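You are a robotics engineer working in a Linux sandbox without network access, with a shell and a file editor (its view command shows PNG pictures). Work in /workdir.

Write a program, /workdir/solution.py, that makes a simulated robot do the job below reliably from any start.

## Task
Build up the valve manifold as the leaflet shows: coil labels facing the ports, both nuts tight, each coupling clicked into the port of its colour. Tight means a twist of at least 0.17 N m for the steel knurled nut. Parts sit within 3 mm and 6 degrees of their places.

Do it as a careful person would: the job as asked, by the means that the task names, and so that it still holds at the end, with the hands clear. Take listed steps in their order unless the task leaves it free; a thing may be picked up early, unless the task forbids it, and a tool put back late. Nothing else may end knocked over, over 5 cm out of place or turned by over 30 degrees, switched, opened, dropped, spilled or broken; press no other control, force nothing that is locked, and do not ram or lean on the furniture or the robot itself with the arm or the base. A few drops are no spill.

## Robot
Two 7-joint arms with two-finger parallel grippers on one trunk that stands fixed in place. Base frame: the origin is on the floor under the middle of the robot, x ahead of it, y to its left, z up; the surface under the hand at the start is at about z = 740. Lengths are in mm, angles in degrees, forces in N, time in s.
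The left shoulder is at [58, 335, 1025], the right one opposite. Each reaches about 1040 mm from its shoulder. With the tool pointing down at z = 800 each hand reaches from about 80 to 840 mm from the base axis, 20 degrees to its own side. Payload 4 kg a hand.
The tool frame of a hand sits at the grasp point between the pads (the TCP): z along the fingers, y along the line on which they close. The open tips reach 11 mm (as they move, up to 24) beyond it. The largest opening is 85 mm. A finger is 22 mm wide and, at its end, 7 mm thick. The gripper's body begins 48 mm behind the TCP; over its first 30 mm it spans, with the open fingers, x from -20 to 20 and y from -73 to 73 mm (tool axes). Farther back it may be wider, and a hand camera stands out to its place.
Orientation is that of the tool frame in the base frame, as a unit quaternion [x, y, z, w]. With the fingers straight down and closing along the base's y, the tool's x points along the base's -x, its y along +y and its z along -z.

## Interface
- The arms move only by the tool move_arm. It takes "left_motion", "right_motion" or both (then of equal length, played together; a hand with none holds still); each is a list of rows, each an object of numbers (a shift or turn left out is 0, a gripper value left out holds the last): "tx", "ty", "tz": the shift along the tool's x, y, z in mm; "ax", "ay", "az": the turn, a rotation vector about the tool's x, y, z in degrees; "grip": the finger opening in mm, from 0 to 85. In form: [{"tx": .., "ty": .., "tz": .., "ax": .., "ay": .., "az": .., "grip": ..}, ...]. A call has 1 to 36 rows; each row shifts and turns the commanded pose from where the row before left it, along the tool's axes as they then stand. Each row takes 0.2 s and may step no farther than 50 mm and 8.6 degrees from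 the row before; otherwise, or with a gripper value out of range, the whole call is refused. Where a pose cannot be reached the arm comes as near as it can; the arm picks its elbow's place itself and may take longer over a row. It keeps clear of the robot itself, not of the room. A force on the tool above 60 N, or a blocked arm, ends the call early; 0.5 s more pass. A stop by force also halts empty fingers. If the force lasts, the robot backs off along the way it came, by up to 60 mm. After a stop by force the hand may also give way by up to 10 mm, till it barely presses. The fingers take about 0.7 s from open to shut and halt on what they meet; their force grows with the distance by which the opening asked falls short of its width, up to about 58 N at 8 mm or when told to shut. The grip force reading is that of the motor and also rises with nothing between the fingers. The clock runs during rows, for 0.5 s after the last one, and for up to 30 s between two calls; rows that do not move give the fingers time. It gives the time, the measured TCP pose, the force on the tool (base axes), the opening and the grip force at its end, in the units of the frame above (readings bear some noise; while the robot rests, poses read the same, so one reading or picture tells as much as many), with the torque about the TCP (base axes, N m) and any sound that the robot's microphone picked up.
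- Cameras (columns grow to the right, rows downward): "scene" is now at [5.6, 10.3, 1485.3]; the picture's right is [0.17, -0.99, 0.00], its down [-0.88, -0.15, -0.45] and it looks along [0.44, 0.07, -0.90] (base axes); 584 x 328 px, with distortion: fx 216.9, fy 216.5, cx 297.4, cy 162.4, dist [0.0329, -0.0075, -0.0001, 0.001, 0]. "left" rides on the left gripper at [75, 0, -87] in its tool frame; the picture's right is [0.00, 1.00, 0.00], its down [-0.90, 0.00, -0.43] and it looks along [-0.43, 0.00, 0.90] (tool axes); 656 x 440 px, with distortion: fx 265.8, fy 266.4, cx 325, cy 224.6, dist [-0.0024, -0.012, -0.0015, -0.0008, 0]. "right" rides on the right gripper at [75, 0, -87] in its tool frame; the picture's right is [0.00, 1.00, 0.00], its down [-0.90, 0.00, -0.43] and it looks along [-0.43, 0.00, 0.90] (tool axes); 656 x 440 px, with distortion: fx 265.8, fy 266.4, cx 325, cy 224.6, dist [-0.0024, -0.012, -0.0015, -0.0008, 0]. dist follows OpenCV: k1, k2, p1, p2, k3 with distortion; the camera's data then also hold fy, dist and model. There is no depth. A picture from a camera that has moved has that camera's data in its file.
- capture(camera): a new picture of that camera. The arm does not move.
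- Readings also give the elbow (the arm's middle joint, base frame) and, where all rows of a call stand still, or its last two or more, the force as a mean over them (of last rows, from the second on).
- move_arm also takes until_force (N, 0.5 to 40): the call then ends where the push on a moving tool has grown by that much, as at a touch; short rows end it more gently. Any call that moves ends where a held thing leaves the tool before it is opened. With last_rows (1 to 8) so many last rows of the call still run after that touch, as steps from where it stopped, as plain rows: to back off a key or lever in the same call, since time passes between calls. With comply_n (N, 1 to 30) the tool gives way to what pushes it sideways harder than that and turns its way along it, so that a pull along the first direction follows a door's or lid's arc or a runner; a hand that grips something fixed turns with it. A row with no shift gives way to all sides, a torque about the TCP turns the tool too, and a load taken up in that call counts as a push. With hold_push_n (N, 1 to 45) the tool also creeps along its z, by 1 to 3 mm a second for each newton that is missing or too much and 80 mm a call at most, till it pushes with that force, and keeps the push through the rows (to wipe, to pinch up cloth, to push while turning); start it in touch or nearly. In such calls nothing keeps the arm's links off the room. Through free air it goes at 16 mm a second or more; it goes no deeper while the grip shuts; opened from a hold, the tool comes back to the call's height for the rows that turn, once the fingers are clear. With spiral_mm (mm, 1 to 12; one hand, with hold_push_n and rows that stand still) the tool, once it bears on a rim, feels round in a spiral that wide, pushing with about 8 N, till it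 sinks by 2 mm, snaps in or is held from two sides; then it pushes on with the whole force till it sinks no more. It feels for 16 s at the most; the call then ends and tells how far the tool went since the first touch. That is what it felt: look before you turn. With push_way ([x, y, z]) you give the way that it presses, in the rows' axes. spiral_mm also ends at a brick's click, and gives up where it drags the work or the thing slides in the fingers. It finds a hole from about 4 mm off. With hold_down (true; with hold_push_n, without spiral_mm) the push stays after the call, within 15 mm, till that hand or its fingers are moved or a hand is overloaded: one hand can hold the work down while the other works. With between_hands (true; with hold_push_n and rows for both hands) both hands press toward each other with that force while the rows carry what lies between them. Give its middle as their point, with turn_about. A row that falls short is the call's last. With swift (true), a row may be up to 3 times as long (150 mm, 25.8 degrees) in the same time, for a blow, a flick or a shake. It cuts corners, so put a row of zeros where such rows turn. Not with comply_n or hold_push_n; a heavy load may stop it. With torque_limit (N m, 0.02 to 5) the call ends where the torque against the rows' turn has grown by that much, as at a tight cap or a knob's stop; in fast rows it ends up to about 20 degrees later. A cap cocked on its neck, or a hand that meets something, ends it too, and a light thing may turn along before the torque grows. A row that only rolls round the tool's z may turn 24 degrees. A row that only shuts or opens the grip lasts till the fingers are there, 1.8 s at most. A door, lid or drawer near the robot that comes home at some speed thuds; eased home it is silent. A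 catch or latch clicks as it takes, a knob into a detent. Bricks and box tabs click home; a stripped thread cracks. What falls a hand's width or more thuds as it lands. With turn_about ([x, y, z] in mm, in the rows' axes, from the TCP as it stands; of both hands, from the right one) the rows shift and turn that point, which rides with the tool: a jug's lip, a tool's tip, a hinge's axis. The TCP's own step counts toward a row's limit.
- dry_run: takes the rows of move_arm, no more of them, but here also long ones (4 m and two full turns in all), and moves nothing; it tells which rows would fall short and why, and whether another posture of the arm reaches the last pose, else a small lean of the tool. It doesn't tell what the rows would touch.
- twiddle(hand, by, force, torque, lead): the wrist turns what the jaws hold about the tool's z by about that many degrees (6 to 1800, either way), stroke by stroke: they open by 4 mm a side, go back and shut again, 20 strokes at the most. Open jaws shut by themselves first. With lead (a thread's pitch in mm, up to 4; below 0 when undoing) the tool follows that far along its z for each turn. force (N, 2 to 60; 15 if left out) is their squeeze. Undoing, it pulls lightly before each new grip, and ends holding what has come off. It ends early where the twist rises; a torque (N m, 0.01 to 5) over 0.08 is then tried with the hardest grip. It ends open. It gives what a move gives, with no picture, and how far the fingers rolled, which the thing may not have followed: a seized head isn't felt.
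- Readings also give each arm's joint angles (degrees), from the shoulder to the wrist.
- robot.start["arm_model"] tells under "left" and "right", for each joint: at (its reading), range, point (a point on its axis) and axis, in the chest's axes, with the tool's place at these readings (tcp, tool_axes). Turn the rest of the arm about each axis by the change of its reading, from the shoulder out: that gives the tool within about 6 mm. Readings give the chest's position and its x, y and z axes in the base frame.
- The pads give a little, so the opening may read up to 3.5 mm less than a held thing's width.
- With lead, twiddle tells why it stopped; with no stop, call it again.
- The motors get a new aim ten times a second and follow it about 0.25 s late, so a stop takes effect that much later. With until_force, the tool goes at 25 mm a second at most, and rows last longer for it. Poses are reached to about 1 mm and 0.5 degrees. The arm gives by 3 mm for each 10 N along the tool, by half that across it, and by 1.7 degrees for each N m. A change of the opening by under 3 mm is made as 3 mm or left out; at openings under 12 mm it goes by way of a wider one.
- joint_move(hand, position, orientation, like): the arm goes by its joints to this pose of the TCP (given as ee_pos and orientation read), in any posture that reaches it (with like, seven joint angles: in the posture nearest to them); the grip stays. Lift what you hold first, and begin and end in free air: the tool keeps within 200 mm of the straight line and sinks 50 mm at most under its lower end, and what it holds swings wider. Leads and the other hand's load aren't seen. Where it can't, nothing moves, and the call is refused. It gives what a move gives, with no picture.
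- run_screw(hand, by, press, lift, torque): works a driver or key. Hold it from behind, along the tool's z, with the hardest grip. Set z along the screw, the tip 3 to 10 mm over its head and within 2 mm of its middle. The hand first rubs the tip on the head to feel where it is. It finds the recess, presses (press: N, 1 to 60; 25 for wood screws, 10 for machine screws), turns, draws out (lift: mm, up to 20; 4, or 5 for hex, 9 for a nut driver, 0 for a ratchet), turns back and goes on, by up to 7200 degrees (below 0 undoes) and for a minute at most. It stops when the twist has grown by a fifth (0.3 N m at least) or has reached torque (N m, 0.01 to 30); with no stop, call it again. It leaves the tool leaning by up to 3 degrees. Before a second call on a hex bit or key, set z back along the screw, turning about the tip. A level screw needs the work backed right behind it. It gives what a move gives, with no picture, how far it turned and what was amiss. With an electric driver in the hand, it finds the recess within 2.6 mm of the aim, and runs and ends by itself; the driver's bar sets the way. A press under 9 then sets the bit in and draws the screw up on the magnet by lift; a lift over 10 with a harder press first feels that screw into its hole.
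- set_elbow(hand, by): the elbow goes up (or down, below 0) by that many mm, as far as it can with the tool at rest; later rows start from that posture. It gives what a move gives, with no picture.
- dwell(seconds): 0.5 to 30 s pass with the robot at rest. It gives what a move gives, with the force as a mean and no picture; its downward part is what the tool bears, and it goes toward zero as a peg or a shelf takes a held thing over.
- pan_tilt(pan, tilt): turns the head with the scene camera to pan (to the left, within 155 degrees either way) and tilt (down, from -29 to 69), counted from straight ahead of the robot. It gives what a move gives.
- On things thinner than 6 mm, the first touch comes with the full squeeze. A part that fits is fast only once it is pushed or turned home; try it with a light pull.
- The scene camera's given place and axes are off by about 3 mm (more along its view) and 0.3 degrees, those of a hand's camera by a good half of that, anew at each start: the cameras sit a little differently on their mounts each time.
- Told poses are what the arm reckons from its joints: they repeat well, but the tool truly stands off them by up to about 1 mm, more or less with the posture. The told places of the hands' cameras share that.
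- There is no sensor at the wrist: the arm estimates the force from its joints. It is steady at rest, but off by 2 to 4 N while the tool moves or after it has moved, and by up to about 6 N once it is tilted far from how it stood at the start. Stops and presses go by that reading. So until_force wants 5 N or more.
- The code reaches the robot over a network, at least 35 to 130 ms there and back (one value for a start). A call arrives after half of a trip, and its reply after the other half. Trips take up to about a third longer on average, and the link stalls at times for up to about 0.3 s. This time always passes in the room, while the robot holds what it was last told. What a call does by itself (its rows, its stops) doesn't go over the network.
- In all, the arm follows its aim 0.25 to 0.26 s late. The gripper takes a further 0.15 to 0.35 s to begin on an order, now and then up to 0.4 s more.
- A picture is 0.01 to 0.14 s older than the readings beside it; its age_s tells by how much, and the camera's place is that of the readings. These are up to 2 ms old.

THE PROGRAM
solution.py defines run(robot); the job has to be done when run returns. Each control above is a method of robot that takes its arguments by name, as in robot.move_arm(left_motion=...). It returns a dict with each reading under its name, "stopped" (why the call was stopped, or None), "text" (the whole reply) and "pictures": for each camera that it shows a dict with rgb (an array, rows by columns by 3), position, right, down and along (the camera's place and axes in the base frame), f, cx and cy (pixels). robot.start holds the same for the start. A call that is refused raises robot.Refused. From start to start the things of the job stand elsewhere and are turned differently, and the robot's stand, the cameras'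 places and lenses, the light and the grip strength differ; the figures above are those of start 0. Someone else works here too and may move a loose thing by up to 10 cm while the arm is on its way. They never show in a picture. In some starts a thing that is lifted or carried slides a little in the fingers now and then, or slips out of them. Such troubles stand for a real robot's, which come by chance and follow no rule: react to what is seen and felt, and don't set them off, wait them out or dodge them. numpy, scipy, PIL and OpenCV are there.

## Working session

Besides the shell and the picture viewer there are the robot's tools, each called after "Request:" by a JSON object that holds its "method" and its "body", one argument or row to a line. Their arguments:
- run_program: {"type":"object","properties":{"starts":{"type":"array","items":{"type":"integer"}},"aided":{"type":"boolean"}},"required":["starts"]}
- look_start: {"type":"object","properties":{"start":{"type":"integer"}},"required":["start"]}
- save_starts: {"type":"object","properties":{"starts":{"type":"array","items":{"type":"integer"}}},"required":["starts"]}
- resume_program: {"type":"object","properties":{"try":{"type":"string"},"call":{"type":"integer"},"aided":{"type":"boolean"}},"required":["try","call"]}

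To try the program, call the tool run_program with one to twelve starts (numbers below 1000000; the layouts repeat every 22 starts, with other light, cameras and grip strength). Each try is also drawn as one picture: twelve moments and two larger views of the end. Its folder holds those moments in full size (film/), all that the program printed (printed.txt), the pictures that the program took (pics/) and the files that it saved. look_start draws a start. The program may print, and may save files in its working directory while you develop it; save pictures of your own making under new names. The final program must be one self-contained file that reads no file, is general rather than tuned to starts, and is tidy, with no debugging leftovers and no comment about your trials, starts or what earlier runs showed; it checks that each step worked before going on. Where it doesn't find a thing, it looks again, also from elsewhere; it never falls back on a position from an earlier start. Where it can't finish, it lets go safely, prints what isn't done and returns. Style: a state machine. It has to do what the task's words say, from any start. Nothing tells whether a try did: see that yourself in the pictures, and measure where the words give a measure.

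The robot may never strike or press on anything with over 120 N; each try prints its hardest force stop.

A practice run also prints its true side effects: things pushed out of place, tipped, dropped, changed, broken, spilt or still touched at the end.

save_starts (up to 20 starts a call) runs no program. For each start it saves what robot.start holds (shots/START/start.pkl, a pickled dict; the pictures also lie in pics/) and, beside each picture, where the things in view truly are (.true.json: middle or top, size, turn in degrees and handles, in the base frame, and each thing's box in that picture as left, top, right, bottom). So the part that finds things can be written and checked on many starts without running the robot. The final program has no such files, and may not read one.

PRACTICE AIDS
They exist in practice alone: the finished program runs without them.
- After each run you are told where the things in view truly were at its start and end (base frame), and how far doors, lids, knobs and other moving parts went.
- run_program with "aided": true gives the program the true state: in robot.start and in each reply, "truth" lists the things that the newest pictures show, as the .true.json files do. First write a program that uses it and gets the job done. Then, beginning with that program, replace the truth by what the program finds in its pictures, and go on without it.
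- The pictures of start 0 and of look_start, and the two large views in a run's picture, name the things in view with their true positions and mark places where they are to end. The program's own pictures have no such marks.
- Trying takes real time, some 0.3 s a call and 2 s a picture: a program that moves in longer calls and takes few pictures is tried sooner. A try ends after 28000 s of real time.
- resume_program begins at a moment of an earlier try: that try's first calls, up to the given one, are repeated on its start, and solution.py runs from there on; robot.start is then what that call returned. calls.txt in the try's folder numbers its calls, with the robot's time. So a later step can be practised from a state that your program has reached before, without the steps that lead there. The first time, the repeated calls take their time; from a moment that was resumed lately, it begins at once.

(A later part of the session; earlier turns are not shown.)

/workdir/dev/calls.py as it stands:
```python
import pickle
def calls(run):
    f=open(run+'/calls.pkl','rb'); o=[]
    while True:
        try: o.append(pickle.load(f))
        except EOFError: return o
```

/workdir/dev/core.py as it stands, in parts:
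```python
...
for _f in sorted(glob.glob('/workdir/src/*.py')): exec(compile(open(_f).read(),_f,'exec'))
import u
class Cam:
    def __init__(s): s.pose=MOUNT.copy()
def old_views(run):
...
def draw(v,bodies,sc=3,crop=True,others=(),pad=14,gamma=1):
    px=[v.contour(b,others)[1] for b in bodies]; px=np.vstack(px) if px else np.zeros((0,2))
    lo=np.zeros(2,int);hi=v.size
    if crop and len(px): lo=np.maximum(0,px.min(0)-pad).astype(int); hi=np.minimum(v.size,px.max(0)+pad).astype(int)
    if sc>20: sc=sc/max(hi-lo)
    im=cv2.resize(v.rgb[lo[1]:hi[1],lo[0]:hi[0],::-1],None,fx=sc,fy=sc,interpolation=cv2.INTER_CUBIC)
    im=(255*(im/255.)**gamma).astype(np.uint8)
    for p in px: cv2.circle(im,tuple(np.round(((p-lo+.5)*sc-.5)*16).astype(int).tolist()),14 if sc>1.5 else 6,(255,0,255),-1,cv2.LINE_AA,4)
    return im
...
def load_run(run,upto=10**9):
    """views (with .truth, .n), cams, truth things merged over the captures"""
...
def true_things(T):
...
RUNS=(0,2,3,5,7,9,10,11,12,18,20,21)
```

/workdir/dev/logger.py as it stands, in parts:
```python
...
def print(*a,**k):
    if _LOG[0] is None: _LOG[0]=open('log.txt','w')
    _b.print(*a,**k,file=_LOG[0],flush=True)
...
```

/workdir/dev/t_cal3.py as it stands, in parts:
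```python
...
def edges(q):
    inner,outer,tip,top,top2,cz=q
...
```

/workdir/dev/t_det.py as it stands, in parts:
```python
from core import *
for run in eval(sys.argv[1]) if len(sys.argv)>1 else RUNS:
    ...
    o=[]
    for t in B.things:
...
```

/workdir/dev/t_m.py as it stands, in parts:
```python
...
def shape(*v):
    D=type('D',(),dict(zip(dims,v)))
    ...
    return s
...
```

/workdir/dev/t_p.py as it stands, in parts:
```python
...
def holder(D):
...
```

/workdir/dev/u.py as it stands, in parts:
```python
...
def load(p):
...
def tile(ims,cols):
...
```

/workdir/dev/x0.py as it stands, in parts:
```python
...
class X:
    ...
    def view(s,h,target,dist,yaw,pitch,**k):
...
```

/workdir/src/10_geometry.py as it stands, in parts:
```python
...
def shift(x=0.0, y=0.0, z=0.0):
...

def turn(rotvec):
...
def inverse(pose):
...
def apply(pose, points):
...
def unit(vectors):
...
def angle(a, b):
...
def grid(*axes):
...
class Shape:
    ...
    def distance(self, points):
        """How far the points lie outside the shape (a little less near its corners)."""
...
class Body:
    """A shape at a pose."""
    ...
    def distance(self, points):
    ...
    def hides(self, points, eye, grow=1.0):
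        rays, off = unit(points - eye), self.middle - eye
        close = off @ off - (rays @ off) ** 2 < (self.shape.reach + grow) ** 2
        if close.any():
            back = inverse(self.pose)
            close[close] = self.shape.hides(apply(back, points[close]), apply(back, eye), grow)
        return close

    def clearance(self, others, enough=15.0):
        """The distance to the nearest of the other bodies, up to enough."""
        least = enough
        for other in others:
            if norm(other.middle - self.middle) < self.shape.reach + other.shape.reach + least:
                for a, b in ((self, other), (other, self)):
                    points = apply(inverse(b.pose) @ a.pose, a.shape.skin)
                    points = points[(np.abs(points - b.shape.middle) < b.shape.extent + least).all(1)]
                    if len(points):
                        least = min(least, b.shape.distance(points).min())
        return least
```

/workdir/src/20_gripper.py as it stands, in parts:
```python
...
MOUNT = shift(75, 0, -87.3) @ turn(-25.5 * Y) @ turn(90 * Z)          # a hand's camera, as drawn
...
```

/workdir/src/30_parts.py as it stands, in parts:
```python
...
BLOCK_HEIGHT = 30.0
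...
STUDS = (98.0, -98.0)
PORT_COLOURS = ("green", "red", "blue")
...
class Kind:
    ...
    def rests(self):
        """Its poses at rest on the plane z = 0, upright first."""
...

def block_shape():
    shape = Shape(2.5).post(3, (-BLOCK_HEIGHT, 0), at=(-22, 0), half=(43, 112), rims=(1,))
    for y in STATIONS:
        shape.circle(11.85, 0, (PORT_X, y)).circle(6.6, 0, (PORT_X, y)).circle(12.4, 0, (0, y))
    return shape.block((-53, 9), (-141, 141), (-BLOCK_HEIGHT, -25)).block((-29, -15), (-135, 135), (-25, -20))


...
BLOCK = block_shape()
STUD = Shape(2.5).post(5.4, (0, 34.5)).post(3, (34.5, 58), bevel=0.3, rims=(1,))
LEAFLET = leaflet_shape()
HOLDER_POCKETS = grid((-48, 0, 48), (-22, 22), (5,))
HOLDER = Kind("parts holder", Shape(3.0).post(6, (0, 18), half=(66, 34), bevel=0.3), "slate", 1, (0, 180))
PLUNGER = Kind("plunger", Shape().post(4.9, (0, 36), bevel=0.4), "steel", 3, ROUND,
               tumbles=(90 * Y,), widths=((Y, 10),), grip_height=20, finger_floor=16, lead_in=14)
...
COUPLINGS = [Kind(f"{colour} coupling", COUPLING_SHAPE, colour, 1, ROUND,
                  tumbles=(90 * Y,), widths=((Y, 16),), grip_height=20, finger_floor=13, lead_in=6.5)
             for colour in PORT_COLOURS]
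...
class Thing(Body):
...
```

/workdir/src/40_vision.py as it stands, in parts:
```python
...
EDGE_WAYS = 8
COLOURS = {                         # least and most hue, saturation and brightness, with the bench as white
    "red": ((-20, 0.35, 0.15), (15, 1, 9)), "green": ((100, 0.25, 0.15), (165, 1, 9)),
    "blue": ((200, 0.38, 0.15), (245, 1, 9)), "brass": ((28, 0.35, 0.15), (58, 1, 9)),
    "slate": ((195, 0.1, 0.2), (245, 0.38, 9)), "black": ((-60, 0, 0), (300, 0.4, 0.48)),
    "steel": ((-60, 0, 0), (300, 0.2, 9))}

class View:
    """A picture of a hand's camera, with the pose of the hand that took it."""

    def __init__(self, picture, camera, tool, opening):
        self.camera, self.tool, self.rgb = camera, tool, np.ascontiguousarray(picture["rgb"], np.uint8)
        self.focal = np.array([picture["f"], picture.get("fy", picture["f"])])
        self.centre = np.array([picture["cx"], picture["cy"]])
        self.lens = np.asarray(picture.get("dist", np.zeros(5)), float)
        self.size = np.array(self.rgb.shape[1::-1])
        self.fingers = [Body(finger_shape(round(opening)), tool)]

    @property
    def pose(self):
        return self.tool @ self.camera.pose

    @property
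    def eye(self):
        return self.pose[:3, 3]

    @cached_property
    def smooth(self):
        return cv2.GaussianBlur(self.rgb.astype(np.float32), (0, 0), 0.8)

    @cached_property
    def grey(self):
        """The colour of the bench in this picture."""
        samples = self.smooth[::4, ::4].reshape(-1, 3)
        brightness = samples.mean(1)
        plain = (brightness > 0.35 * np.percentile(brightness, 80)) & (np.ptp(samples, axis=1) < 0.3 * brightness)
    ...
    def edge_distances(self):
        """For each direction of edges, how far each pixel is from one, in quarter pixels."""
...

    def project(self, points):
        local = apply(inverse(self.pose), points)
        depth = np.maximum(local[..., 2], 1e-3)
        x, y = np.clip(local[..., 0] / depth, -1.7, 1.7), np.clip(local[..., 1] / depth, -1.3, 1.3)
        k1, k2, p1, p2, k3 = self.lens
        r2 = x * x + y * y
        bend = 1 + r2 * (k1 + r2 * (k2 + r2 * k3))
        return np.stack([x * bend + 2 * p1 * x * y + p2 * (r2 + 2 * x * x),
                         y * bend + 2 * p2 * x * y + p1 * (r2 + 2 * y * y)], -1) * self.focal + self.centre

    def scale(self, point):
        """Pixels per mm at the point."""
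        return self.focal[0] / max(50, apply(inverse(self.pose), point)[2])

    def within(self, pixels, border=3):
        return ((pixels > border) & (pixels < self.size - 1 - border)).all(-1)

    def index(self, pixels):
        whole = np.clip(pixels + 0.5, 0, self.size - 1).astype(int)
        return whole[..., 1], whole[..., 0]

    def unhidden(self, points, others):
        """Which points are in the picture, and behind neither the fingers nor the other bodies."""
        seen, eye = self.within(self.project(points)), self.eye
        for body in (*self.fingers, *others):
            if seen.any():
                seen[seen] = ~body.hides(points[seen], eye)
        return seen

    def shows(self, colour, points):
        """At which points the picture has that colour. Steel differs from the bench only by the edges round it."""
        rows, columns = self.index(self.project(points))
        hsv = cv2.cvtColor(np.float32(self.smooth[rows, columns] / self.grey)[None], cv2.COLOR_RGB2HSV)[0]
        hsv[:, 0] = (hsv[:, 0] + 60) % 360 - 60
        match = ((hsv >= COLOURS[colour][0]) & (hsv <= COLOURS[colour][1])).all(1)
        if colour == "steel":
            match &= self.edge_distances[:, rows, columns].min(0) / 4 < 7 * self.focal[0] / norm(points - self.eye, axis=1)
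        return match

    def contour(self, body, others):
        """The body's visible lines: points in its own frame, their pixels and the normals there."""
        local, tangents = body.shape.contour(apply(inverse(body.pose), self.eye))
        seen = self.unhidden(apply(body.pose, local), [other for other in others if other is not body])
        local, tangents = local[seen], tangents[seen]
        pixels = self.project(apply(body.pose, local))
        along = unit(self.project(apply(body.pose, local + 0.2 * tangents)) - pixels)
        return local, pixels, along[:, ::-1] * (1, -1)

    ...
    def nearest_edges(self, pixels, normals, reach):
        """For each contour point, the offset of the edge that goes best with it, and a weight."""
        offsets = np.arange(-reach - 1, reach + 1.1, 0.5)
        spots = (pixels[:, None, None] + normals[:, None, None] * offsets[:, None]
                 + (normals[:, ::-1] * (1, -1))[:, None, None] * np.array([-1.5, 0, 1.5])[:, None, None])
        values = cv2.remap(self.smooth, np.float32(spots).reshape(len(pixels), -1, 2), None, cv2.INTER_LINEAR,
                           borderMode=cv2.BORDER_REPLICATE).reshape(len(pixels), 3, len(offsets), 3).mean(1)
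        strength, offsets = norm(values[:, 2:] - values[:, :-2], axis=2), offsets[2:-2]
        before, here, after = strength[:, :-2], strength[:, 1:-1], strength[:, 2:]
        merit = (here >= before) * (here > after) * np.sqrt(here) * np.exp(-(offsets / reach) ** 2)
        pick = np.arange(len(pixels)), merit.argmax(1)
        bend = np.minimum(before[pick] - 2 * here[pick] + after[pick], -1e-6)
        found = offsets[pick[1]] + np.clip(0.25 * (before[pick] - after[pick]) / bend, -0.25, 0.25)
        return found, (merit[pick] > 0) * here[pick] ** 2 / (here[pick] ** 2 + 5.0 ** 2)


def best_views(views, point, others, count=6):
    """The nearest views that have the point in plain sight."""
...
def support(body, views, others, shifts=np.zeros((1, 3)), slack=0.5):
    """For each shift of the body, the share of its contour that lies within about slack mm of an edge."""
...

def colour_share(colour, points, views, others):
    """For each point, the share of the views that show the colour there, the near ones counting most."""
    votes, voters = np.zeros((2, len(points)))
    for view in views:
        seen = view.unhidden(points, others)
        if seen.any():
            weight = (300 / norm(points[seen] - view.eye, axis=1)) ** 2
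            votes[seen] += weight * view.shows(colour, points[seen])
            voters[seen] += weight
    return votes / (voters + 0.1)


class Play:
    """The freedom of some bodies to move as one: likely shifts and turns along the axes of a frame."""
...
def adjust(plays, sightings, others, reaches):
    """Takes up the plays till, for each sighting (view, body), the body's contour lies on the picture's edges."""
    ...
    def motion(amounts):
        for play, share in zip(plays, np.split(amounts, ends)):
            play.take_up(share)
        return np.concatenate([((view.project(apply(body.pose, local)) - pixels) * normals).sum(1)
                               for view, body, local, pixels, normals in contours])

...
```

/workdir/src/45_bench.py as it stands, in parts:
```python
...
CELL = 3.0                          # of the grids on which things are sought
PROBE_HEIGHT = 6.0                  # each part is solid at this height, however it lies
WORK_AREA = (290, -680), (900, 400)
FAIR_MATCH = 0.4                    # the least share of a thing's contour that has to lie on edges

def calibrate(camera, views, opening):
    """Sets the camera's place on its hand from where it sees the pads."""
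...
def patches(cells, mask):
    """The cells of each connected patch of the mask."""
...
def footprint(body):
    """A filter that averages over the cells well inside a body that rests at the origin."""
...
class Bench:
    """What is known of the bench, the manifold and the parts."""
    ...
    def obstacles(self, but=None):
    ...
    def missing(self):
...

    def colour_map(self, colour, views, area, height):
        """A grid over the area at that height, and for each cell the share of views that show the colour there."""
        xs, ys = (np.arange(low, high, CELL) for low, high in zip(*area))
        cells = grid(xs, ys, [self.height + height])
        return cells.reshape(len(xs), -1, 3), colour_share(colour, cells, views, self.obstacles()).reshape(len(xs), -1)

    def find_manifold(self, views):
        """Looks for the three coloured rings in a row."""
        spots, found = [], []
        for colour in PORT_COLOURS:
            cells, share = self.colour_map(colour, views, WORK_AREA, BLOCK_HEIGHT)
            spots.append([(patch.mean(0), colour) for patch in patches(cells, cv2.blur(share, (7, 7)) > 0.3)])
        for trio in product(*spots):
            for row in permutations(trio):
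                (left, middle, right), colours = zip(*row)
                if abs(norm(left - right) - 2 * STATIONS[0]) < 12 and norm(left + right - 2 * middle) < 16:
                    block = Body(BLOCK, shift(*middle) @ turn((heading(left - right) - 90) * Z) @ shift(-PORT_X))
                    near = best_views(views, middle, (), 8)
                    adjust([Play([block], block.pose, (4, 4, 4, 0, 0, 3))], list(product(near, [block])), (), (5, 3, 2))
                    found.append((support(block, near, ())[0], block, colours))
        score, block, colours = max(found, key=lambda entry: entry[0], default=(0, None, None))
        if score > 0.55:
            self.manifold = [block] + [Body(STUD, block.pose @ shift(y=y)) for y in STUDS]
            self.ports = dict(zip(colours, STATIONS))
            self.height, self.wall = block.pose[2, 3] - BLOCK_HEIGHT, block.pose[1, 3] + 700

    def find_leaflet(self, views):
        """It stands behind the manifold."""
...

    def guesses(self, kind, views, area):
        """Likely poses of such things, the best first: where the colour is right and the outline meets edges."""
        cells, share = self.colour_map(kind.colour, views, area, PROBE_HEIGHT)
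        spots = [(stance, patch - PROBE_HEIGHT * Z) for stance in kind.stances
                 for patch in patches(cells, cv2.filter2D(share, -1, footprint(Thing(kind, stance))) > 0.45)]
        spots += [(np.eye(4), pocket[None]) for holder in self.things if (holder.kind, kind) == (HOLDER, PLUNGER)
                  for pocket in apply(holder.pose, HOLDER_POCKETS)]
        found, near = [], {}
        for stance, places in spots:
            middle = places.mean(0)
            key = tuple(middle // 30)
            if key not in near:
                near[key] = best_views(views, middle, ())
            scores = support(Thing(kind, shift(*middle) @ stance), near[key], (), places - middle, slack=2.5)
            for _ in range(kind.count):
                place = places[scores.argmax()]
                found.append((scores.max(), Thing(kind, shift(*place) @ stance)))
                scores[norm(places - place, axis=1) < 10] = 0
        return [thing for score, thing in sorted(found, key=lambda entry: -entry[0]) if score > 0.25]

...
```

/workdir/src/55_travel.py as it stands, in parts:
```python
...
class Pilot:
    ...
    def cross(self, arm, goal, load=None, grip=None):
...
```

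```bash
cd /workdir && python3 - <<'E'
p='src/40_vision.py'; s=open(p).read()
a=s.index('    def project(self'); b=s.index('    def unhidden')
s=s[:a]+'''    def project(self, points):
        """The pixels of points, as complex numbers: column + row * j."""
        back = inverse(self.pose)
        x, y, depth = back[:3, :3] @ points.reshape(-1, 3).T + back[:3, 3:]
        depth = np.maximum(depth, 0.5 * np.hypot(x, y))
        x, y = x / depth, y / depth
        k1, k2, p1, p2, k3 = self.lens
        r2 = x * x + y * y
        bend = 1 + r2 * (k1 + r2 * (k2 + r2 * k3)) + 2 * p1 * y + 2 * p2 * x
        pixels = (x * bend + p2 * r2) * self.focal[0] + (y * bend + p1 * r2) * (1j * self.focal[1]) + self.centre
        return pixels.reshape(points.shape[:-1])

    def scale(self, point):
        """Pixels per mm at the point."""
        return self.focal[0] / max(50, apply(inverse(self.pose), point)[2])

    def within(self, pixels):
        rows, columns = self.rgb.shape[:2]
        return (np.abs(pixels.real - columns / 2) < columns / 2 - 4) & (np.abs(pixels.imag - rows / 2) < rows / 2 - 4)

'''+s[b:]
s=s.replace('''        self.centre = np.array([picture["cx"], picture["cy"]])
''','''        self.centre = complex(picture["cx"], picture["cy"])
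''').replace("        self.size = np.array(self.rgb.shape[1::-1])\n","")
s=s.replace("rows, columns = self.index(self.project(points))","rows, columns = rows_and_columns(self.project(points))")
s=s.replace('''class View:''','''def rows_and_columns(pixels):
    return np.intp(pixels.imag + 0.5), np.intp(pixels.real + 0.5)


class View:''')
a=s.index('        along = unit(self.project'); b=s.index('        strength, offsets = norm(values')
s=s[:a]+'''        along = self.project(apply(body.pose, local + 0.2 * tangents)) - pixels
        return local, pixels, 1j * np.exp(1j * np.angle(along))

    def edge_hits(self, body, others, shifts, slack):
        """For each shift of the body, how many points of its contour lie on edges, and how many are in view."""
        local, _, normals = self.contour(body, others)
        stride = 1 + len(local) // 80 if len(shifts) > 1 else 1
        pixels = self.project(apply(body.pose, local[::stride]) + shifts[:, None])
        ways = np.intp(np.round(np.angle(normals[::stride]) * EDGE_WAYS / np.pi)) % EDGE_WAYS
        seen = self.within(pixels)
        miss = self.edge_distances[(ways, *rows_and_columns(pixels * seen))] / (4 * np.hypot(2, slack * self.scale(body.middle)))
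        return stride * (seen * np.maximum(0, 1 - miss * miss)).sum(1), stride * seen.sum(1)

    def nearest_edges(self, pixels, normals, reach):
        """For each contour point, the offset of the edge that goes best with it, and a weight."""
        offsets = np.arange(-reach - 1, reach + 1.1, 0.5)
        spots = pixels[:, None] + normals[:, None] * np.add.outer((-1.5j, 0, 1.5j), offsets).ravel()
        values = cv2.remap(self.smooth, np.float32(spots.real), np.float32(spots.imag), cv2.INTER_LINEAR,
                           borderMode=cv2.BORDER_REPLICATE).reshape(len(pixels), 3, len(offsets), 3).mean(1)
'''+s[b:]
s=s.replace("((view.project(apply(body.pose, local)) - pixels) * normals).sum(1)","((view.project(apply(body.pose, local)) - pixels) / normals).real")
s=s.replace('''        seen = view.unhidden(points, others)
        if seen.any():
            weight = (300 / norm(points[seen] - view.eye, axis=1)) ** 2
            votes[seen] += weight * view.shows(colour, points[seen])
            voters[seen] += weight
''','''        seen = view.unhidden(points, others)
        if seen.any():
            weight = (300 / norm(points[seen] - view.eye, axis=1)) ** 2
            votes[:, seen] += weight * view.colours(points[seen])
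            voters[seen] += weight
''').replace('''def colour_share(colour, points, views, others):
    """For each point, the share of the views that show the colour there, the near ones counting most."""
    votes, voters = np.zeros((2, len(points)))''','''def colour_shares(points, views, others):
    """For each colour and point, the share of the views that show it there, the near ones counting most."""
    votes, voters = np.zeros((len(COLOURS), len(points))), np.zeros(len(points))''').replace("return votes / (voters + 0.1)","return dict(zip(COLOURS, votes / (voters + 0.1)))")
a=s.index('    def shows(self'); b=s.index('    def contour(self')
s=s[:a]+'''    def colours(self, points):
        """For each colour, at which points the picture has it."""
        rows, columns = rows_and_columns(self.project(points))
        hue, saturation, brightness = cv2.cvtColor(self.smooth[None, rows, columns] / self.grey, cv2.COLOR_RGB2HSV)[0].T
        to_edge = self.edge_distances.min(0)[rows, columns] / 4 * norm(points - self.eye, axis=1) / self.focal[0]
        looks = np.stack([(hue + 60) % 360 - 60, saturation, brightness, to_edge])
        return np.array([((looks >= np.c_[list(least)]) & (looks <= np.c_[list(most)])).all(0) for least, most in COLOURS.values()])

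'''+s[b:]
a=s.index('COLOURS = {'); b=s.index('def rows_and')
s=s[:a]+'''COLOURS = {     # least and most of: hue, saturation and brightness with the bench as white, and mm to the next edge
    "red": ((-20, 0.35, 0.15, 0), (15, 1, 9, 999)),
    "green": ((100, 0.25, 0.15, 0), (165, 1, 9, 999)),
    "blue": ((200, 0.38, 0.15, 0), (245, 1, 9, 999)),
    "brass": ((28, 0.35, 0.15, 0), (58, 1, 9, 999)),
    "slate": ((195, 0.1, 0.2, 0), (245, 0.38, 9, 999)),
    "black": ((-60, 0, 0, 0), (300, 0.4, 0.48, 999)),
    "steel": ((-60, 0, 0, 0), (300, 0.2, 9, 7))}


'''+s[b:]
open(p,'w').write(s)

p='src/10_geometry.py'; s=open(p).read()
s=s.replace('''        rays, off = unit(points - eye), self.middle - eye
        close = off @ off - (rays @ off) ** 2 < (self.shape.reach + grow) ** 2
''','''        rays, off = points - eye, self.middle - eye
        close = (rays @ off) ** 2 > (off @ off - (self.shape.reach + grow) ** 2) * np.einsum("ij,ij->i", rays, rays)
''')
s=s.replace('''    def clearance(self, others''','''    def overlaps(self, other):
        return min(self.clearance([other], 0), other.distance(self.middle[None])[0]) < -2.5

    def clearance(self, others''')
open(p,'w').write(s)

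p='src/30_parts.py'; s=open(p).read()
a=s.index('    @cached_property\n    def stances'); b=s.index('def block_shape')
s=s[:a]+'''    def period(self, pose):
        """The least turn about the vertical that leaves it the same in this pose."""
        return 360 // len(self.spins) if abs(pose[2, 2]) > 0.9 else 360


'''+s[b:]
open(p,'w').write(s)

p='src/45_bench.py'; s=open(p).read()
a=s.index('    def colour_map'); b=s.index('        for trio in')
s=s[:a]+'''    def colour_maps(self, views, area, height):
        """A grid over the area at that height, and for each colour the share of views that show it in each cell."""
        xs, ys = (np.arange(low, high, CELL) for low, high in zip(*area))
        cells = grid(xs, ys, [self.height + height])
        shares = colour_shares(cells, views, self.obstacles())
        return cells.reshape(len(xs), -1, 3), {colour: share.reshape(len(xs), -1) for colour, share in shares.items()}

    def find_manifold(self, views):
        """Looks for the three coloured rings in a row."""
        cells, shares = self.colour_maps(views, WORK_AREA, BLOCK_HEIGHT)
        spots = [[(patch.mean(0), colour) for patch in patches(cells, cv2.blur(shares[colour], (7, 7)) > 0.3)]
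                 for colour in PORT_COLOURS]
        found = []
'''+s[b:]
a=s.index('    def guesses(')
s=s[:a]+'''    def guesses(self, kind, rest, views, cells, share):
        """Likely poses of things that rest in this way, the best first: the colour is right and the outline meets edges."""
        step = 3 if kind.shape.reach > 60 else 20 if kind.period(rest) == 20 else 15
        stances = [turn(spin * Z) @ rest for spin in range(0, kind.period(rest), step)]
        spots = [(stance, patch - PROBE_HEIGHT * Z) for stance in stances
                 for patch in patches(cells, cv2.filter2D(share, -1, footprint(Thing(kind, stance))) > 0.45)]
        if kind is PLUNGER and rest is kind.rests[0]:
            spots += [(rest, pocket[None]) for holder in self.things if holder.kind is HOLDER
                      for pocket in apply(holder.pose, HOLDER_POCKETS)]
        found, near = [], {}
        for stance, places in spots:
            middle = places.mean(0)
            key = tuple(middle // 30)
            if key not in near:
                near[key] = best_views(views, middle, ())
            scores = support(Thing(kind, shift(*middle) @ stance), near[key], (), places - middle, slack=2.5)
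            for _ in range(kind.count):
                place = places[scores.argmax()]
                found.append((scores.max(), Thing(kind, shift(*place) @ stance)))
                scores[norm(places - place, axis=1) < 10] = 0
        return [thing for score, thing in sorted(found, key=lambda entry: -entry[0]) if score > 0.3]

    def settle(self, thing, views):
        """Fits the place and heading of a thing at rest to the views, and notes how well it matches them."""
        others = self.obstacles(but=thing)
        near = best_views(views, thing.middle, ())
        play = Play([thing], shift(*thing.middle), (3, 3, 0, 0, 0, 8 * (thing.kind.period(thing.pose) > 20)))
        adjust([play], list(product(near, [thing])), others, (4, 3, 2))
        thing.match = support(thing, near, others)[0]
        for colour, points in thing.kind.marks:
            thing.match += 0.2 * colour_shares(apply(thing.pose, points), near, others)[colour].mean()

    def seek(self, views, area=WORK_AREA):
        """Adds the missing things that the views show."""
        cells, shares = self.colour_maps(views, area, PROBE_HEIGHT)
        for kind in dict.fromkeys(self.missing()):
            wanted, found = self.missing().count(kind), []
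            if kind.colour == "steel":
                cells, shares = self.colour_maps(views, area, PROBE_HEIGHT)
            for rest in kind.rests:
                if sum(thing.match > GOOD_MATCH for thing in found) >= wanted:
                    break
                guesses = self.guesses(kind, rest, views, cells, shares[kind.colour])
                for _ in range(wanted + 2):
                    if not guesses:
                        break
                    rivals = [thing for thing in guesses if norm(thing.middle - guesses[0].middle) < 20][:8]
                    for thing in rivals:
                        self.settle(thing, views)
                    best = max(rivals, key=lambda thing: thing.match)
                    found += [best] * (not any(map(best.overlaps, self.obstacles())))
                    guesses = [thing for thing in guesses[1:] if not thing.overlaps(best)]
            for thing in sorted(found, key=lambda thing: -thing.match):
                if thing.match > FAIR_MATCH and kind in self.missing() and not any(map(thing.overlaps, self.things)):
                    self.things.append(thing)
                else:
                    self.rejected.append(thing)


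'''
s=s.replace('''FAIR_MATCH = 0.4                    # the least share of a thing's contour that has to lie on edges''','''FAIR_MATCH, GOOD_MATCH = 0.42, 0.55  # shares of a thing's contour that lie on edges''')
open(p,'w').write(s)
p='dev/core.py'; s=open(p).read()
s="import os\nos.environ['OMP_NUM_THREADS']=os.environ['OPENBLAS_NUM_THREADS']='1'\n"+s
s=s.replace("px=[v.contour(b,others)[1] for b in bodies]; px=np.vstack(px) if px else np.zeros((0,2))","px=np.concatenate([v.contour(b,others)[1] for b in bodies]+[np.zeros(0)]); px=np.c_[px.real,px.imag]; v.size=np.array(v.rgb.shape[1::-1])")
s=s.replace("import u\n","import u\ncv2.setNumThreads(1)\n")
open(p,'w').write(s)
E
sed -i 's/t\.score/t.match/g' dev/t_det.py
timeout -s INT 120 python3 -u -m cProfile -s cumtime dev/t_det.py "[0]" 2>&1 | head -30 | cut -c1-260
```

```text
0 [0.92 0.94] [ 616.96 -110.16  770.22] leaflet 0.92 [-0.  1.] 0.0 t [ 2.   0.9 15.7] missing []
    part:0.89 clam:0.91 coil:0.94 coil:0.93 coil:0.92 core:0.85 core:0.84 core:0.84 gree:0.62 red :0.61 blue:0.63 nut:0.72 nut:0.71 plun:0.77 plun:0.68 plun:0.51
    rej
         4726862 function calls (4712179 primitive calls) in 19.603 seconds

   Ordered by: cumulative time

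   ncalls  tottime  percall  cumtime  percall filename:lineno(function)
    389/1    0.005    0.000   19.603   19.603 {built-in method builtins.exec}
        1    0.004    0.004   19.603   19.603 t_det.py:1(<module>)
        1    0.008    0.008   15.746   15.746 45_bench.py:121(seek)
     1249    0.027    0.000    9.876    0.008 40_vision.py:136(support)
     7147    2.469    0.000    9.810    0.001 40_vision.py:105(edge_hits)
       13    0.069    0.005    9.244    0.711 45_bench.py:89(guesses)
     9274    0.214    0.000    5.745    0.001 40_vision.py:96(contour)
    16385    0.551    0.000    5.577    0.000 40_vision.py:80(unhidden)
    50393    3.603    0.000    4.035    0.000 40_vision.py:60(project)
    45079    0.661    0.000    4.001    0.000 10_geometry.py:182(hides)
       28    0.165    0.006    3.996    0.143 40_vision.py:142(colour_shares)
        4    0.000    0.000    3.910    0.978 45_bench.py:49(colour_maps)
      122    0.004    0.000    3.848    0.032 45_bench.py:111(settle)
    24594    1.483    0.000    3.096    0.000 10_geometry.py:141(hides)
      126    0.079    0.001    2.968    0.024 40_vision.py:168(adjust)
     9274    0.571    0.000    2.166    0.000 10_geometry.py:150(contour)
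       56    0.003    0.000    1.522    0.027 __init__.py:1(<module>)
        1    0.001    0.001    1.520    1.520 45_bench.py:56(find_manifold)
    52848    1.498    0.000    1.498    0.000 {method 'reduceat' of 'numpy.ufunc' objects}
   105/93    0.001    0.000    1.182    0.013 functools.py:1009(__get__)
      217    0.137    0.001    1.112    0.005 40_vision.py:88(colours)
       36    0.134    0.004    1.072    0.030 40_vision.py:48(edge_distances)
```

```bash
cd /workdir && (timeout 280 python3 -u dev/t_det.py "[2,3,5,7,9]" > /tmp/a.txt 2>&1 & timeout 280 python3 -u dev/t_det.py "[10,11,12,18,20,21]" > /tmp/b.txt 2>&1; wait); cat /tmp/a.txt /tmp/b.txt | cut -c1-260
```

```text
2 [0.95 0.97] [ 616.7  -210.77  770.3 ] leaflet 0.94 [ 2. -1.] -0.0 t [2.1 1.  9.8] missing []
    part:0.86 clam:0.92 coil:0.96 coil:0.96 coil:0.93 core:0.83 core:0.81 core:0.81 gree:0.60 red :0.69 blue:0.67(!0.8,91) nut:0.78 nut:0.65 plun:0.81 plun:0.74 plun:0.72
    rej
3 [0.93 0.96] [ 617.18 -109.97  770.1 ] leaflet 0.94 [1. 0.] 1.0 t [ 2.1  0.9 14.9] missing ['plunger']
    part:0.87 clam:0.90 coil:0.93 coil:0.91 coil:0.91 core:0.83 core:0.80 core:0.77 gree:0.57 red :0.57(!1.3,89) blue:0.60 nut:0.79 nut:0.76 plun:0.70 plun:0.58
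    rej plun:0.37[392.  53.]
5 [0.94 0.96] [ 666.39 -110.18  770.59] leaflet 0.93 [10. -4.] -0.0 t [ 2.1  0.9 10.2] missing []
    part:0.91 clam:0.93 coil:1.03 coil:0.98 coil:0.95 core:0.85 core:0.84 core:0.83 gree:0.63 red :0.65 blue:0.67 nut:0.76 nut:0.73 plun:0.76 plun:0.74 plun:0.70
    rej plun:0.30[552. -38.]
7 [0.92 0.96] [ 667.24 -211.14  769.86] leaflet 0.86 [ 1. -4.] -0.0 t [1.8 0.8 9.5] missing []
    part:0.87 clam:0.93 coil:0.95 coil:0.93 coil:0.90 core:0.84 core:0.80 core:0.77 gree:0.63(!1.0,180) red :0.63 blue:0.55 nut:0.76 nut:0.74 plun:0.69 plun:0.68(!2.1,0) plun:0.65
    rej
9 [0.95 0.96] [ 617.14 -209.86  770.72] leaflet 0.87 [-1. -2.] -0.0 t [1.9 0.8 9. ] missing []
    part:0.91 clam:0.83 coil:0.94 coil:0.92 coil:0.84 core:0.85 core:0.81 core:0.81 gree:0.58 red :0.62 blue:0.62 nut:0.73 nut:0.61 plun:0.73 plun:0.71 plun:0.64
    rej plun:0.32[380.  70.]
10 [0.95 0.96] [ 616.42 -211.14  770.32] leaflet 0.88 [ 1. -5.] 1.0 t [ 2.1  1.  14.9] missing []
    part:0.76 clam:0.89 coil:0.94 coil:0.89 coil:0.85 core:0.82 core:0.78 core:0.77 gree:0.54 red :0.57(!0.7,177) blue:0.50(!0.9,7) nut:0.71 nut:0.68 plun:0.64 plun:0.58 plun:0.55
    rej
11 [0.93 0.96] [ 617.45 -159.44  771.09] leaflet 0.92 [14. -4.] 1.0 t [ 1.8  0.8 14.9] missing []
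    part:0.90 clam:0.91 coil:0.99 coil:0.94 coil:0.90 core:0.83 core:0.78 core:0.77 gree:0.55 red :0.60 blue:0.63(!1.0,179) nut:0.72 nut:0.71 plun:0.79 plun:0.66 plun:0.58(!169.0,90)
    rej clam:0.32[ 667. -205.] plun:0.56[ 840. -181.] plun:0.55[ 529. -106.] plun:0.53[846. -89.] plun:0.52[ 843. -155.]
12 [0.94 0.95] [ 666.44 -210.47  769.73] leaflet 0.92 [-1. -3.] 1.0 t [2.1 0.9 9. ] missing []
    part:0.89 clam:0.93 coil:0.91 coil:0.89 coil:0.85 core:0.81 core:0.80 core:0.77 gree:0.61 red :0.61(!0.9,179) blue:0.60(!0.7,179) nut:0.72 nut:0.61 plun:0.64 plun:0.62 plun:0.57
    rej
18 [0.94 0.96] [ 666.43 -159.84  770.39] leaflet 0.86 [11. -6.] 1.0 t [ 1.8  0.7 13.7] missing []
    part:0.90 clam:0.90 coil:0.92 coil:0.90 coil:0.82 core:0.82 core:0.79 core:0.79 gree:0.57 red :0.59 blue:0.60 nut:0.71 nut:0.64 plun:0.61(!2.6,84) plun:0.59(!190.8,90) plun:0.59
    rej plun:0.58[ 892. -188.] plun:0.50[884. -46.] plun:0.48[ 707. -175.]
20 [0.91 0.95] [ 666.7  -159.57  770.86] leaflet 0.85 [4. 1.] 0.0 t [1.8 0.8 9.5] missing []
    part:0.82 clam:0.92 coil:0.98 coil:0.90 coil:0.87 core:0.81 core:0.74 core:0.71 gree:0.56 red :0.62 blue:0.60 nut:0.77 nut:0.76 plun:0.69 plun:0.64 plun:0.63
    rej clam:0.35[ 714. -229.]
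21 [0.96 0.96] [ 717.08 -210.75  770.81] leaflet 0.89 [5. 0.] -0.0 t [1.7 0.7 9.6] missing []
    part:0.84 clam:0.91 coil:0.96 coil:0.93 coil:0.89 core:0.83 core:0.76 core:0.74 gree:0.51(!1.3,4) red :0.53 blue:0.51(!0.9,7) nut:0.78 nut:0.72 plun:0.70 plun:0.68 plun:0.62
    rej clam:0.30[ 814. -240.] core:0.32[312.  41.] core:0.32[314. 227.] plun:0.46[ 316. -163.] plun:0.43[ 316. -278.]
```

```bash
cd /workdir && cat > dev/t_v.py <<'E'
from core import *
ims=[]
def crop(v,t,px=330,g=.8):
    c=v.project(t.middle); r=int(32*v.scale(t.middle)); im=cv2.getRectSubPix(v.rgb,(2*r,2*r),(round(float(c.real))+.5,round(float(c.imag))+.5))[:,:,::-1]
    return (255*(cv2.resize(im,(px,px),interpolation=cv2.INTER_CUBIC)/255)**g).astype(np.uint8)
for run,kind,k in ((12,COUPLINGS[1],0),(10,COUPLINGS[2],0),(3,PLUNGER,0),(11,PLUNGER,-1),(18,PLUNGER,-1)):
    V,c,T=load_run(f'runs/014_start{run}'); th=[t for t in true_things(T) if t.kind is kind]
    for h in c: c[h].pose=MOUNT; calibrate(c[h],[v for v in V if v.camera is c[h]][:3],85.2)
    t=th[k] if k>=0 else min(th,key=lambda t:t.middle[2]); print([x.middle for x in th])
    ims+=[crop(v,t) for v in best_views(V,t.middle,())[:5]]
cv2.imwrite('view/a.png',u.tile(ims,5))
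E
python3 dev/t_v.py; grep -c . runs/008_start0/log.txt; grep -B1 capture runs/008_start0/log.txt | cut -c1-150 | head -50
```

```text
[array([752.  , 122.  , 747.66])]
[array([721.  , -51.  , 747.66])]
[array([390.,  43., 758.]), array([605., 247., 763.]), array([541.,  66., 758.])]
[array([ 471., -107.,  758.]), array([ 529.  , -109.  ,  744.41]), array([709., -68., 758.])]
[array([411., -86., 758.]), array([ 707., -176.,  758.]), array([702.  ,  68.  , 744.41])]grep: runs/008_start0/log.txt: No such file or directory
grep: runs/008_start0/log.txt: No such file or directory
```

View /workdir/view/a.png

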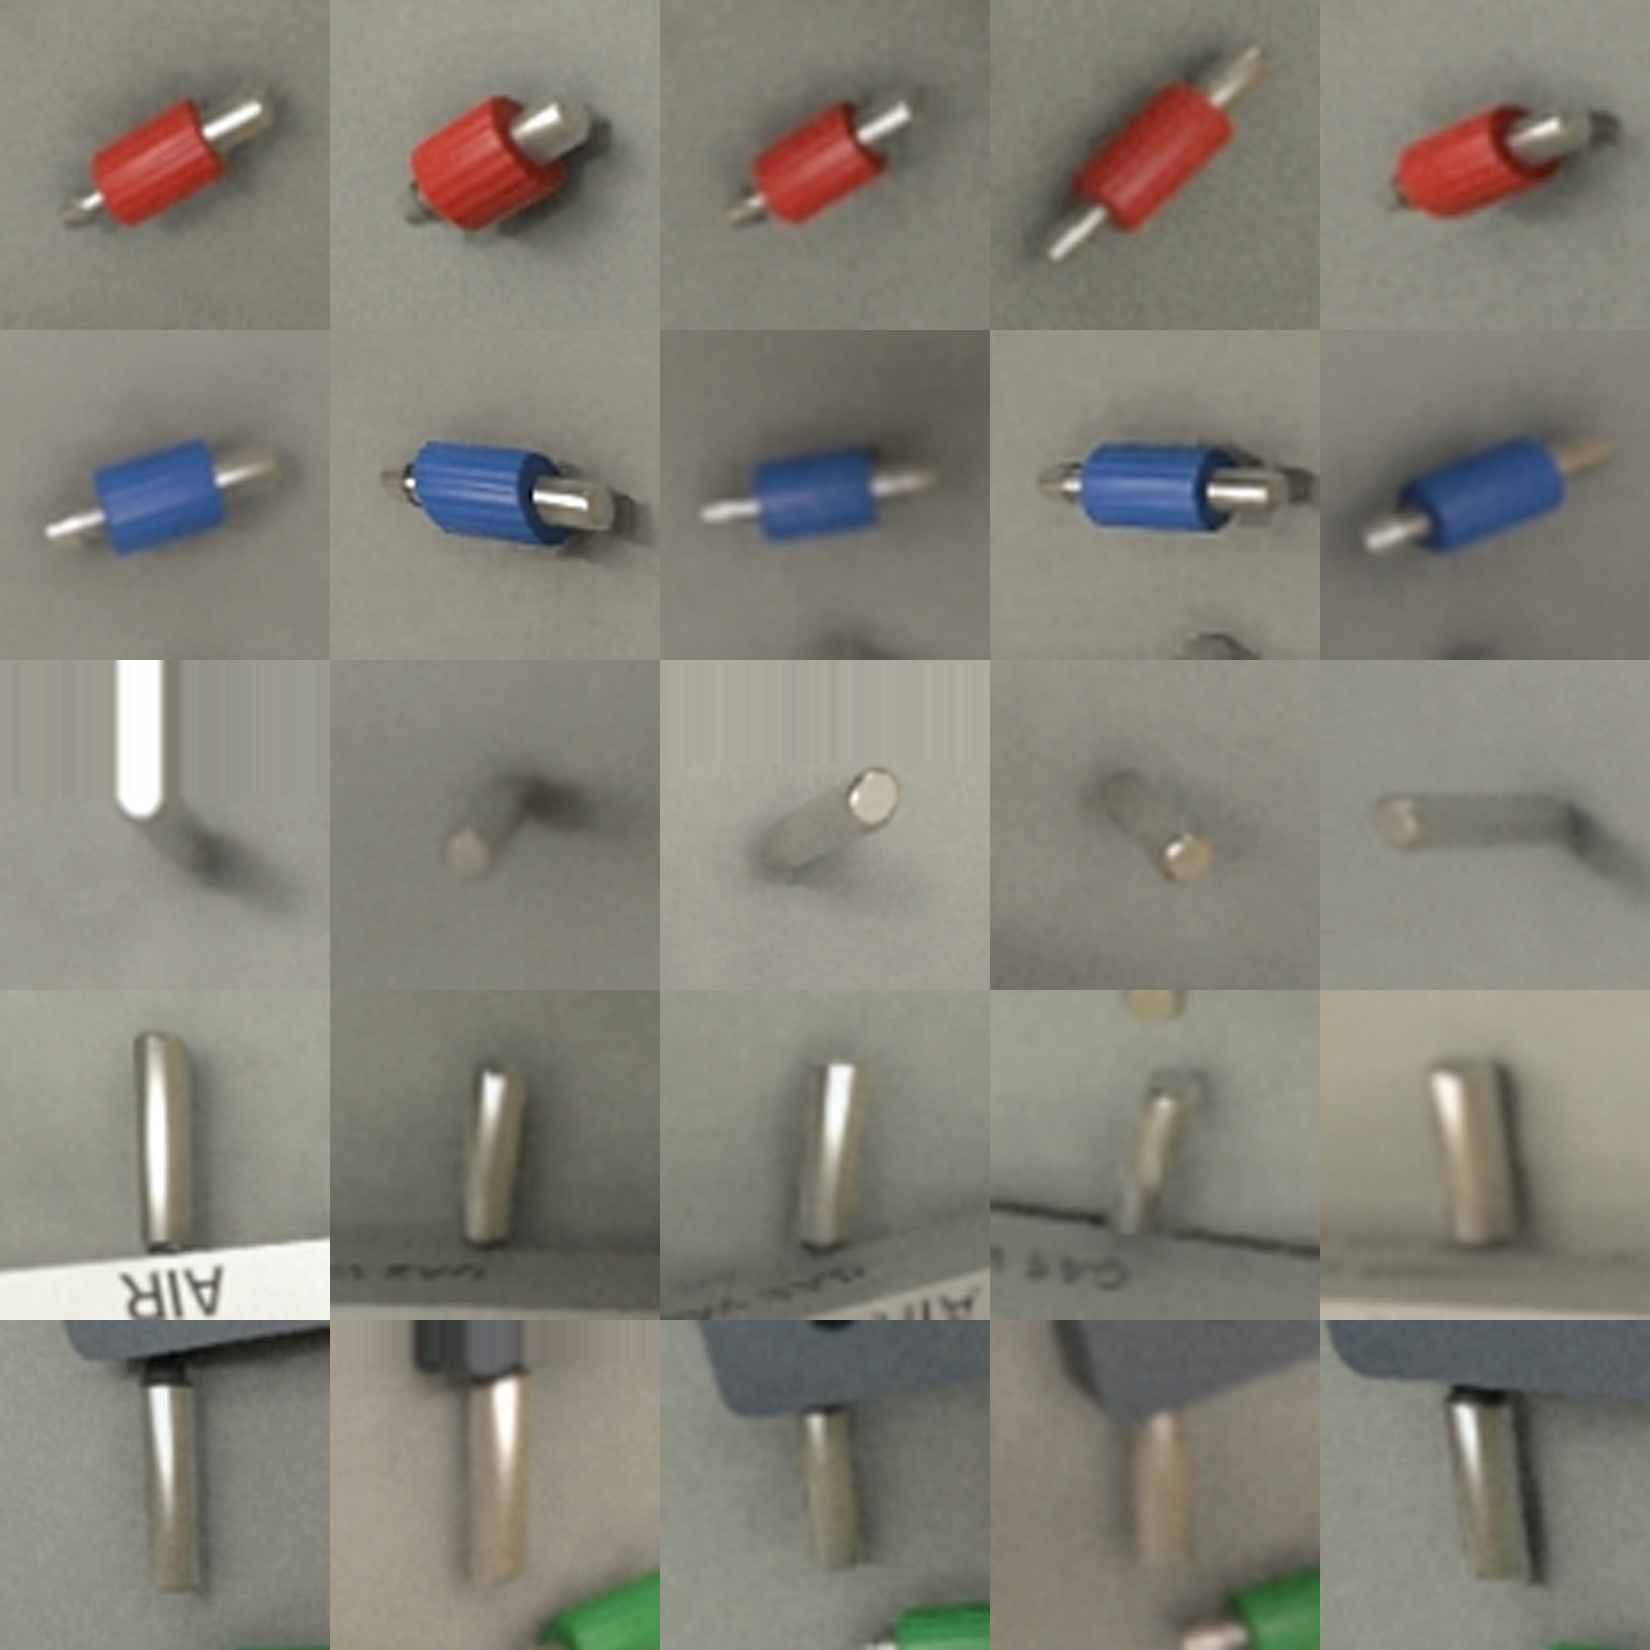

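```bash
cd /workdir && cat > dev/mk_cache.py <<'E'
from core import *
L=[]
for run in RUNS:
    V,c,T=load_run(f'runs/014_start{run}'); th=true_things(T)
    for h in c: c[h].pose=MOUNT; calibrate(c[h],[v for v in V if v.camera is c[h]][:5],85.2)
    B=Bench(); B.find_manifold(V); B.find_leaflet(V)
    L.append((run,{h:c[h].pose for h in c},B.manifold[0].pose,B.leaflet[0].pose))
pickle.dump(L,open('dev/cache.pkl','wb'))
E
cat >> dev/core.py <<'E'
def cached(runs=RUNS):
    for run,m,mp,lp in pickle.load(open('/workdir/dev/cache.pkl','rb')):
        if run not in runs: continue
        V,c,T=load_run(f'runs/014_start{run}')
        for h in c: c[h].pose=m[h]
        B=Bench(); B.rejected=[]; B.manifold=[Body(BLOCK,mp)]+[Body(STUD,mp@shift(y=y)) for y in STUDS]; B.leaflet=[Body(LEAFLET,lp)]; B.height=mp[2,3]-30; B.wall=mp[1,3]+700; B.ports=dict(blue=54.,red=0.,green=-54.)
        th=true_things(T)
        for t in th: t.pose=shift(z=B.height-740)@t.pose
        yield run,V,B,th
E
cat > dev/t_cp.py <<'E'
from core import *
def fine(t,v,O):
    loc,px,n=v.contour(t,O)
    if len(px)<5: return 0,0
    o,w=v.nearest_edges(px,n,2); return (w*np.exp(-(o/.6)**2)).sum(),len(px)
def samp(v,P): q=v.project(P); return cv2.remap(v.smooth,np.float32(q.real),np.float32(q.imag),cv2.INTER_LINEAR)
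R=[];prof=[]
for run,V,B,th in cached():
    B.things=th
    for t in th:
        if t.kind not in COUPLINGS: continue
        near=best_views(V,t.middle,(),8); O=B.obstacles(t); res=[]; B.settle(t,V); P0=t.pose
        for flip in (0,1):
            t.pose=P0@shift(z=22.75)@turn(180*flip*X)@shift(z=-22.75); P=t.pose; a=support(t,near,O)[0]; f=[];C=[];D=[];E_=[]
            for v in near:
                t.pose=P; adjust([Play([t],shift(*t.middle),(1,1,0,0,0,0))],[(v,t)],O,(2,2)); f.append(fine(t,v,O))
                ax=t.pose[:3,2]; ray=unit(v.eye-t.middle); lat=unit(np.cross(ax,ray)); r=np.arange(-6,6.01,.25)
                def strip(zs): return samp(v,apply(t.pose,np.outer(zs,Z))[:,None]+r[:,None]*lat).mean(0)
                if abs(ax@ray)<.6:
                    g=(np.gradient(strip(np.arange(2,7.)),axis=0)**2).sum(1); g=np.maximum(0,g-np.percentile(g,20))**.5; m=(g*r).sum()/g.sum(); C.append(np.sqrt((g*(r-m)**2).sum()/g.sum()))
                if ax@ray<-.3:
                    s=strip(np.arange(10.5,12.1,.5))/v.grey; ch=np.ptp(s,axis=1); ch=np.clip(ch/max(ch[:4].mean(),ch[-4:].mean()),0,1); D.append((1-ch).sum()*.25/2)
            f=np.sum(f,0); res.append([a,f[0]/f[1],np.mean(C) if C else np.nan,np.median(D) if D else np.nan])
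        t.pose=P0
        R.append(np.array(res)); print(run,t.kind.colour.ljust(5),(R[-1][0]-R[-1][1])[:3]*(100,100,1),R[-1][:,3])
E
python3 dev/mk_cache.py; python3 dev/t_cp.py 2>&1 | paste - - 
```

```text
/workdir/dev/t_cp.py:20: RuntimeWarning: invalid value encountered in scalar divide	  g=(np.gradient(strip(np.arange(2,7.)),axis=0)**2).sum(1); g=np.maximum(0,g-np.percentile(g,20))**.5; m=(g*r).sum()/g.sum(); C.append(np.sqrt((g*(r-m)**2).sum()/g.sum()))
0 blue  [ 1.42  3.31 -0.15] [2.03  nan]	0 red   [ 1.42  2.41 -0.53] [2.34 1.68]
0 green [ 2.45  3.9  -0.72] [2.43  nan]	2 blue  [-0.47 -0.95 -0.04] [1.82 2.12]
2 red   [2.14 7.84  nan] [ nan 1.86]	2 green [2.74 7.09  nan] [2.06 1.82]
3 blue  [3.61 5.76 1.16] [ nan 2.33]	3 red   [ 0.81  0.74 -0.35] [0.09 2.45]
3 green [2.86 1.23 0.71] [ nan 1.66]	5 blue  [1.86 6.3   nan] [3.48  nan]
5 red   [ 2.19  3.32 -0.22] [2.08  nan]	5 green [1.44 5.72 0.94] [ nan 1.61]
7 blue  [ 1.69  3.18 -0.43] [3.3  1.86]	7 red   [2.31 5.82  nan] [ nan 0.82]
7 green [-0.57  4.83   nan] [2.44  nan]	9 blue  [4.68 6.58 0.44] [2.77 1.03]
9 red   [ 1.65  3.56 -0.57] [1.33 1.83]	9 green [1.19 0.91 0.43] [2.33 1.72]
10 blue  [3.25 5.57 0.18] [2.48 2.52]	10 red   [ 0.16  0.83 -0.22] [2.17 2.2 ]
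10 green [2.94 1.34  nan] [2.27 1.93]	11 blue  [-0.21  5.63 -0.86] [3.33  nan]
11 red   [1.97 1.67 0.21] [2.12 1.4 ]	11 green [0.69 5.75 0.81] [ nan 1.07]
12 blue  [-1.02 -2.34 -0.76] [3.27 1.75]	12 red   [ 0.68  0.85 -0.24] [2.62  nan]
12 green [ 1.18 10.08  0.62] [2.47 1.38]	18 blue  [ 2.39  4.08 -0.67] [3.4 nan]
18 red   [1.49 1.71 0.49] [ nan 1.19]	18 green [1.   2.74 0.13] [2.78 2.11]
20 blue  [ 1.25 -2.23 -0.41] [2.84  nan]	20 red   [1.96 7.39 0.37] [ nan 1.64]
20 green [1.88 9.16 1.06] [ nan 1.31]	21 blue  [1.36 1.9  0.26] [2.25 1.9 ]
21 red   [ 1.79  8.37 -0.26] [2.25 1.49]	21 green [-1.24  5.78  0.21] [ nan 1.68]
```

```bash
cd /workdir && cat > dev/t_cp2.py <<'E'
from core import *
def samp(v,P): q=v.project(P); return cv2.remap(v.rgb.astype(np.float32),np.float32(q.real),np.float32(q.imag),cv2.INTER_CUBIC)
ims=[]
for run,V,B,th in cached((2,7,10,12,20)):
    B.things=th
    for t in th:
        if t.kind not in COUPLINGS: continue
        near=best_views(V,t.middle,(),8); B.settle(t,V); row=[]
        for v in near[:6]:
            ax=t.pose[:3,2]; ray=unit(v.eye-t.middle); lat=unit(np.cross(ax,ray)); r=np.arange(-10,10.01,.2); zs=np.arange(-5,51,.2)
            s=samp(v,apply(t.pose,np.outer(zs,Z))[None]+r[:,None,None]*lat)/v.grey*128; row.append(np.clip(s,0,255)[:,:,::-1].astype(np.uint8))
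        ims+=(row+[0*row[0]]*6)[:6]
cv2.imwrite('view/a.png',u.tile(ims,6))
E
python3 dev/t_cp2.py
```

```text
(no output)
```

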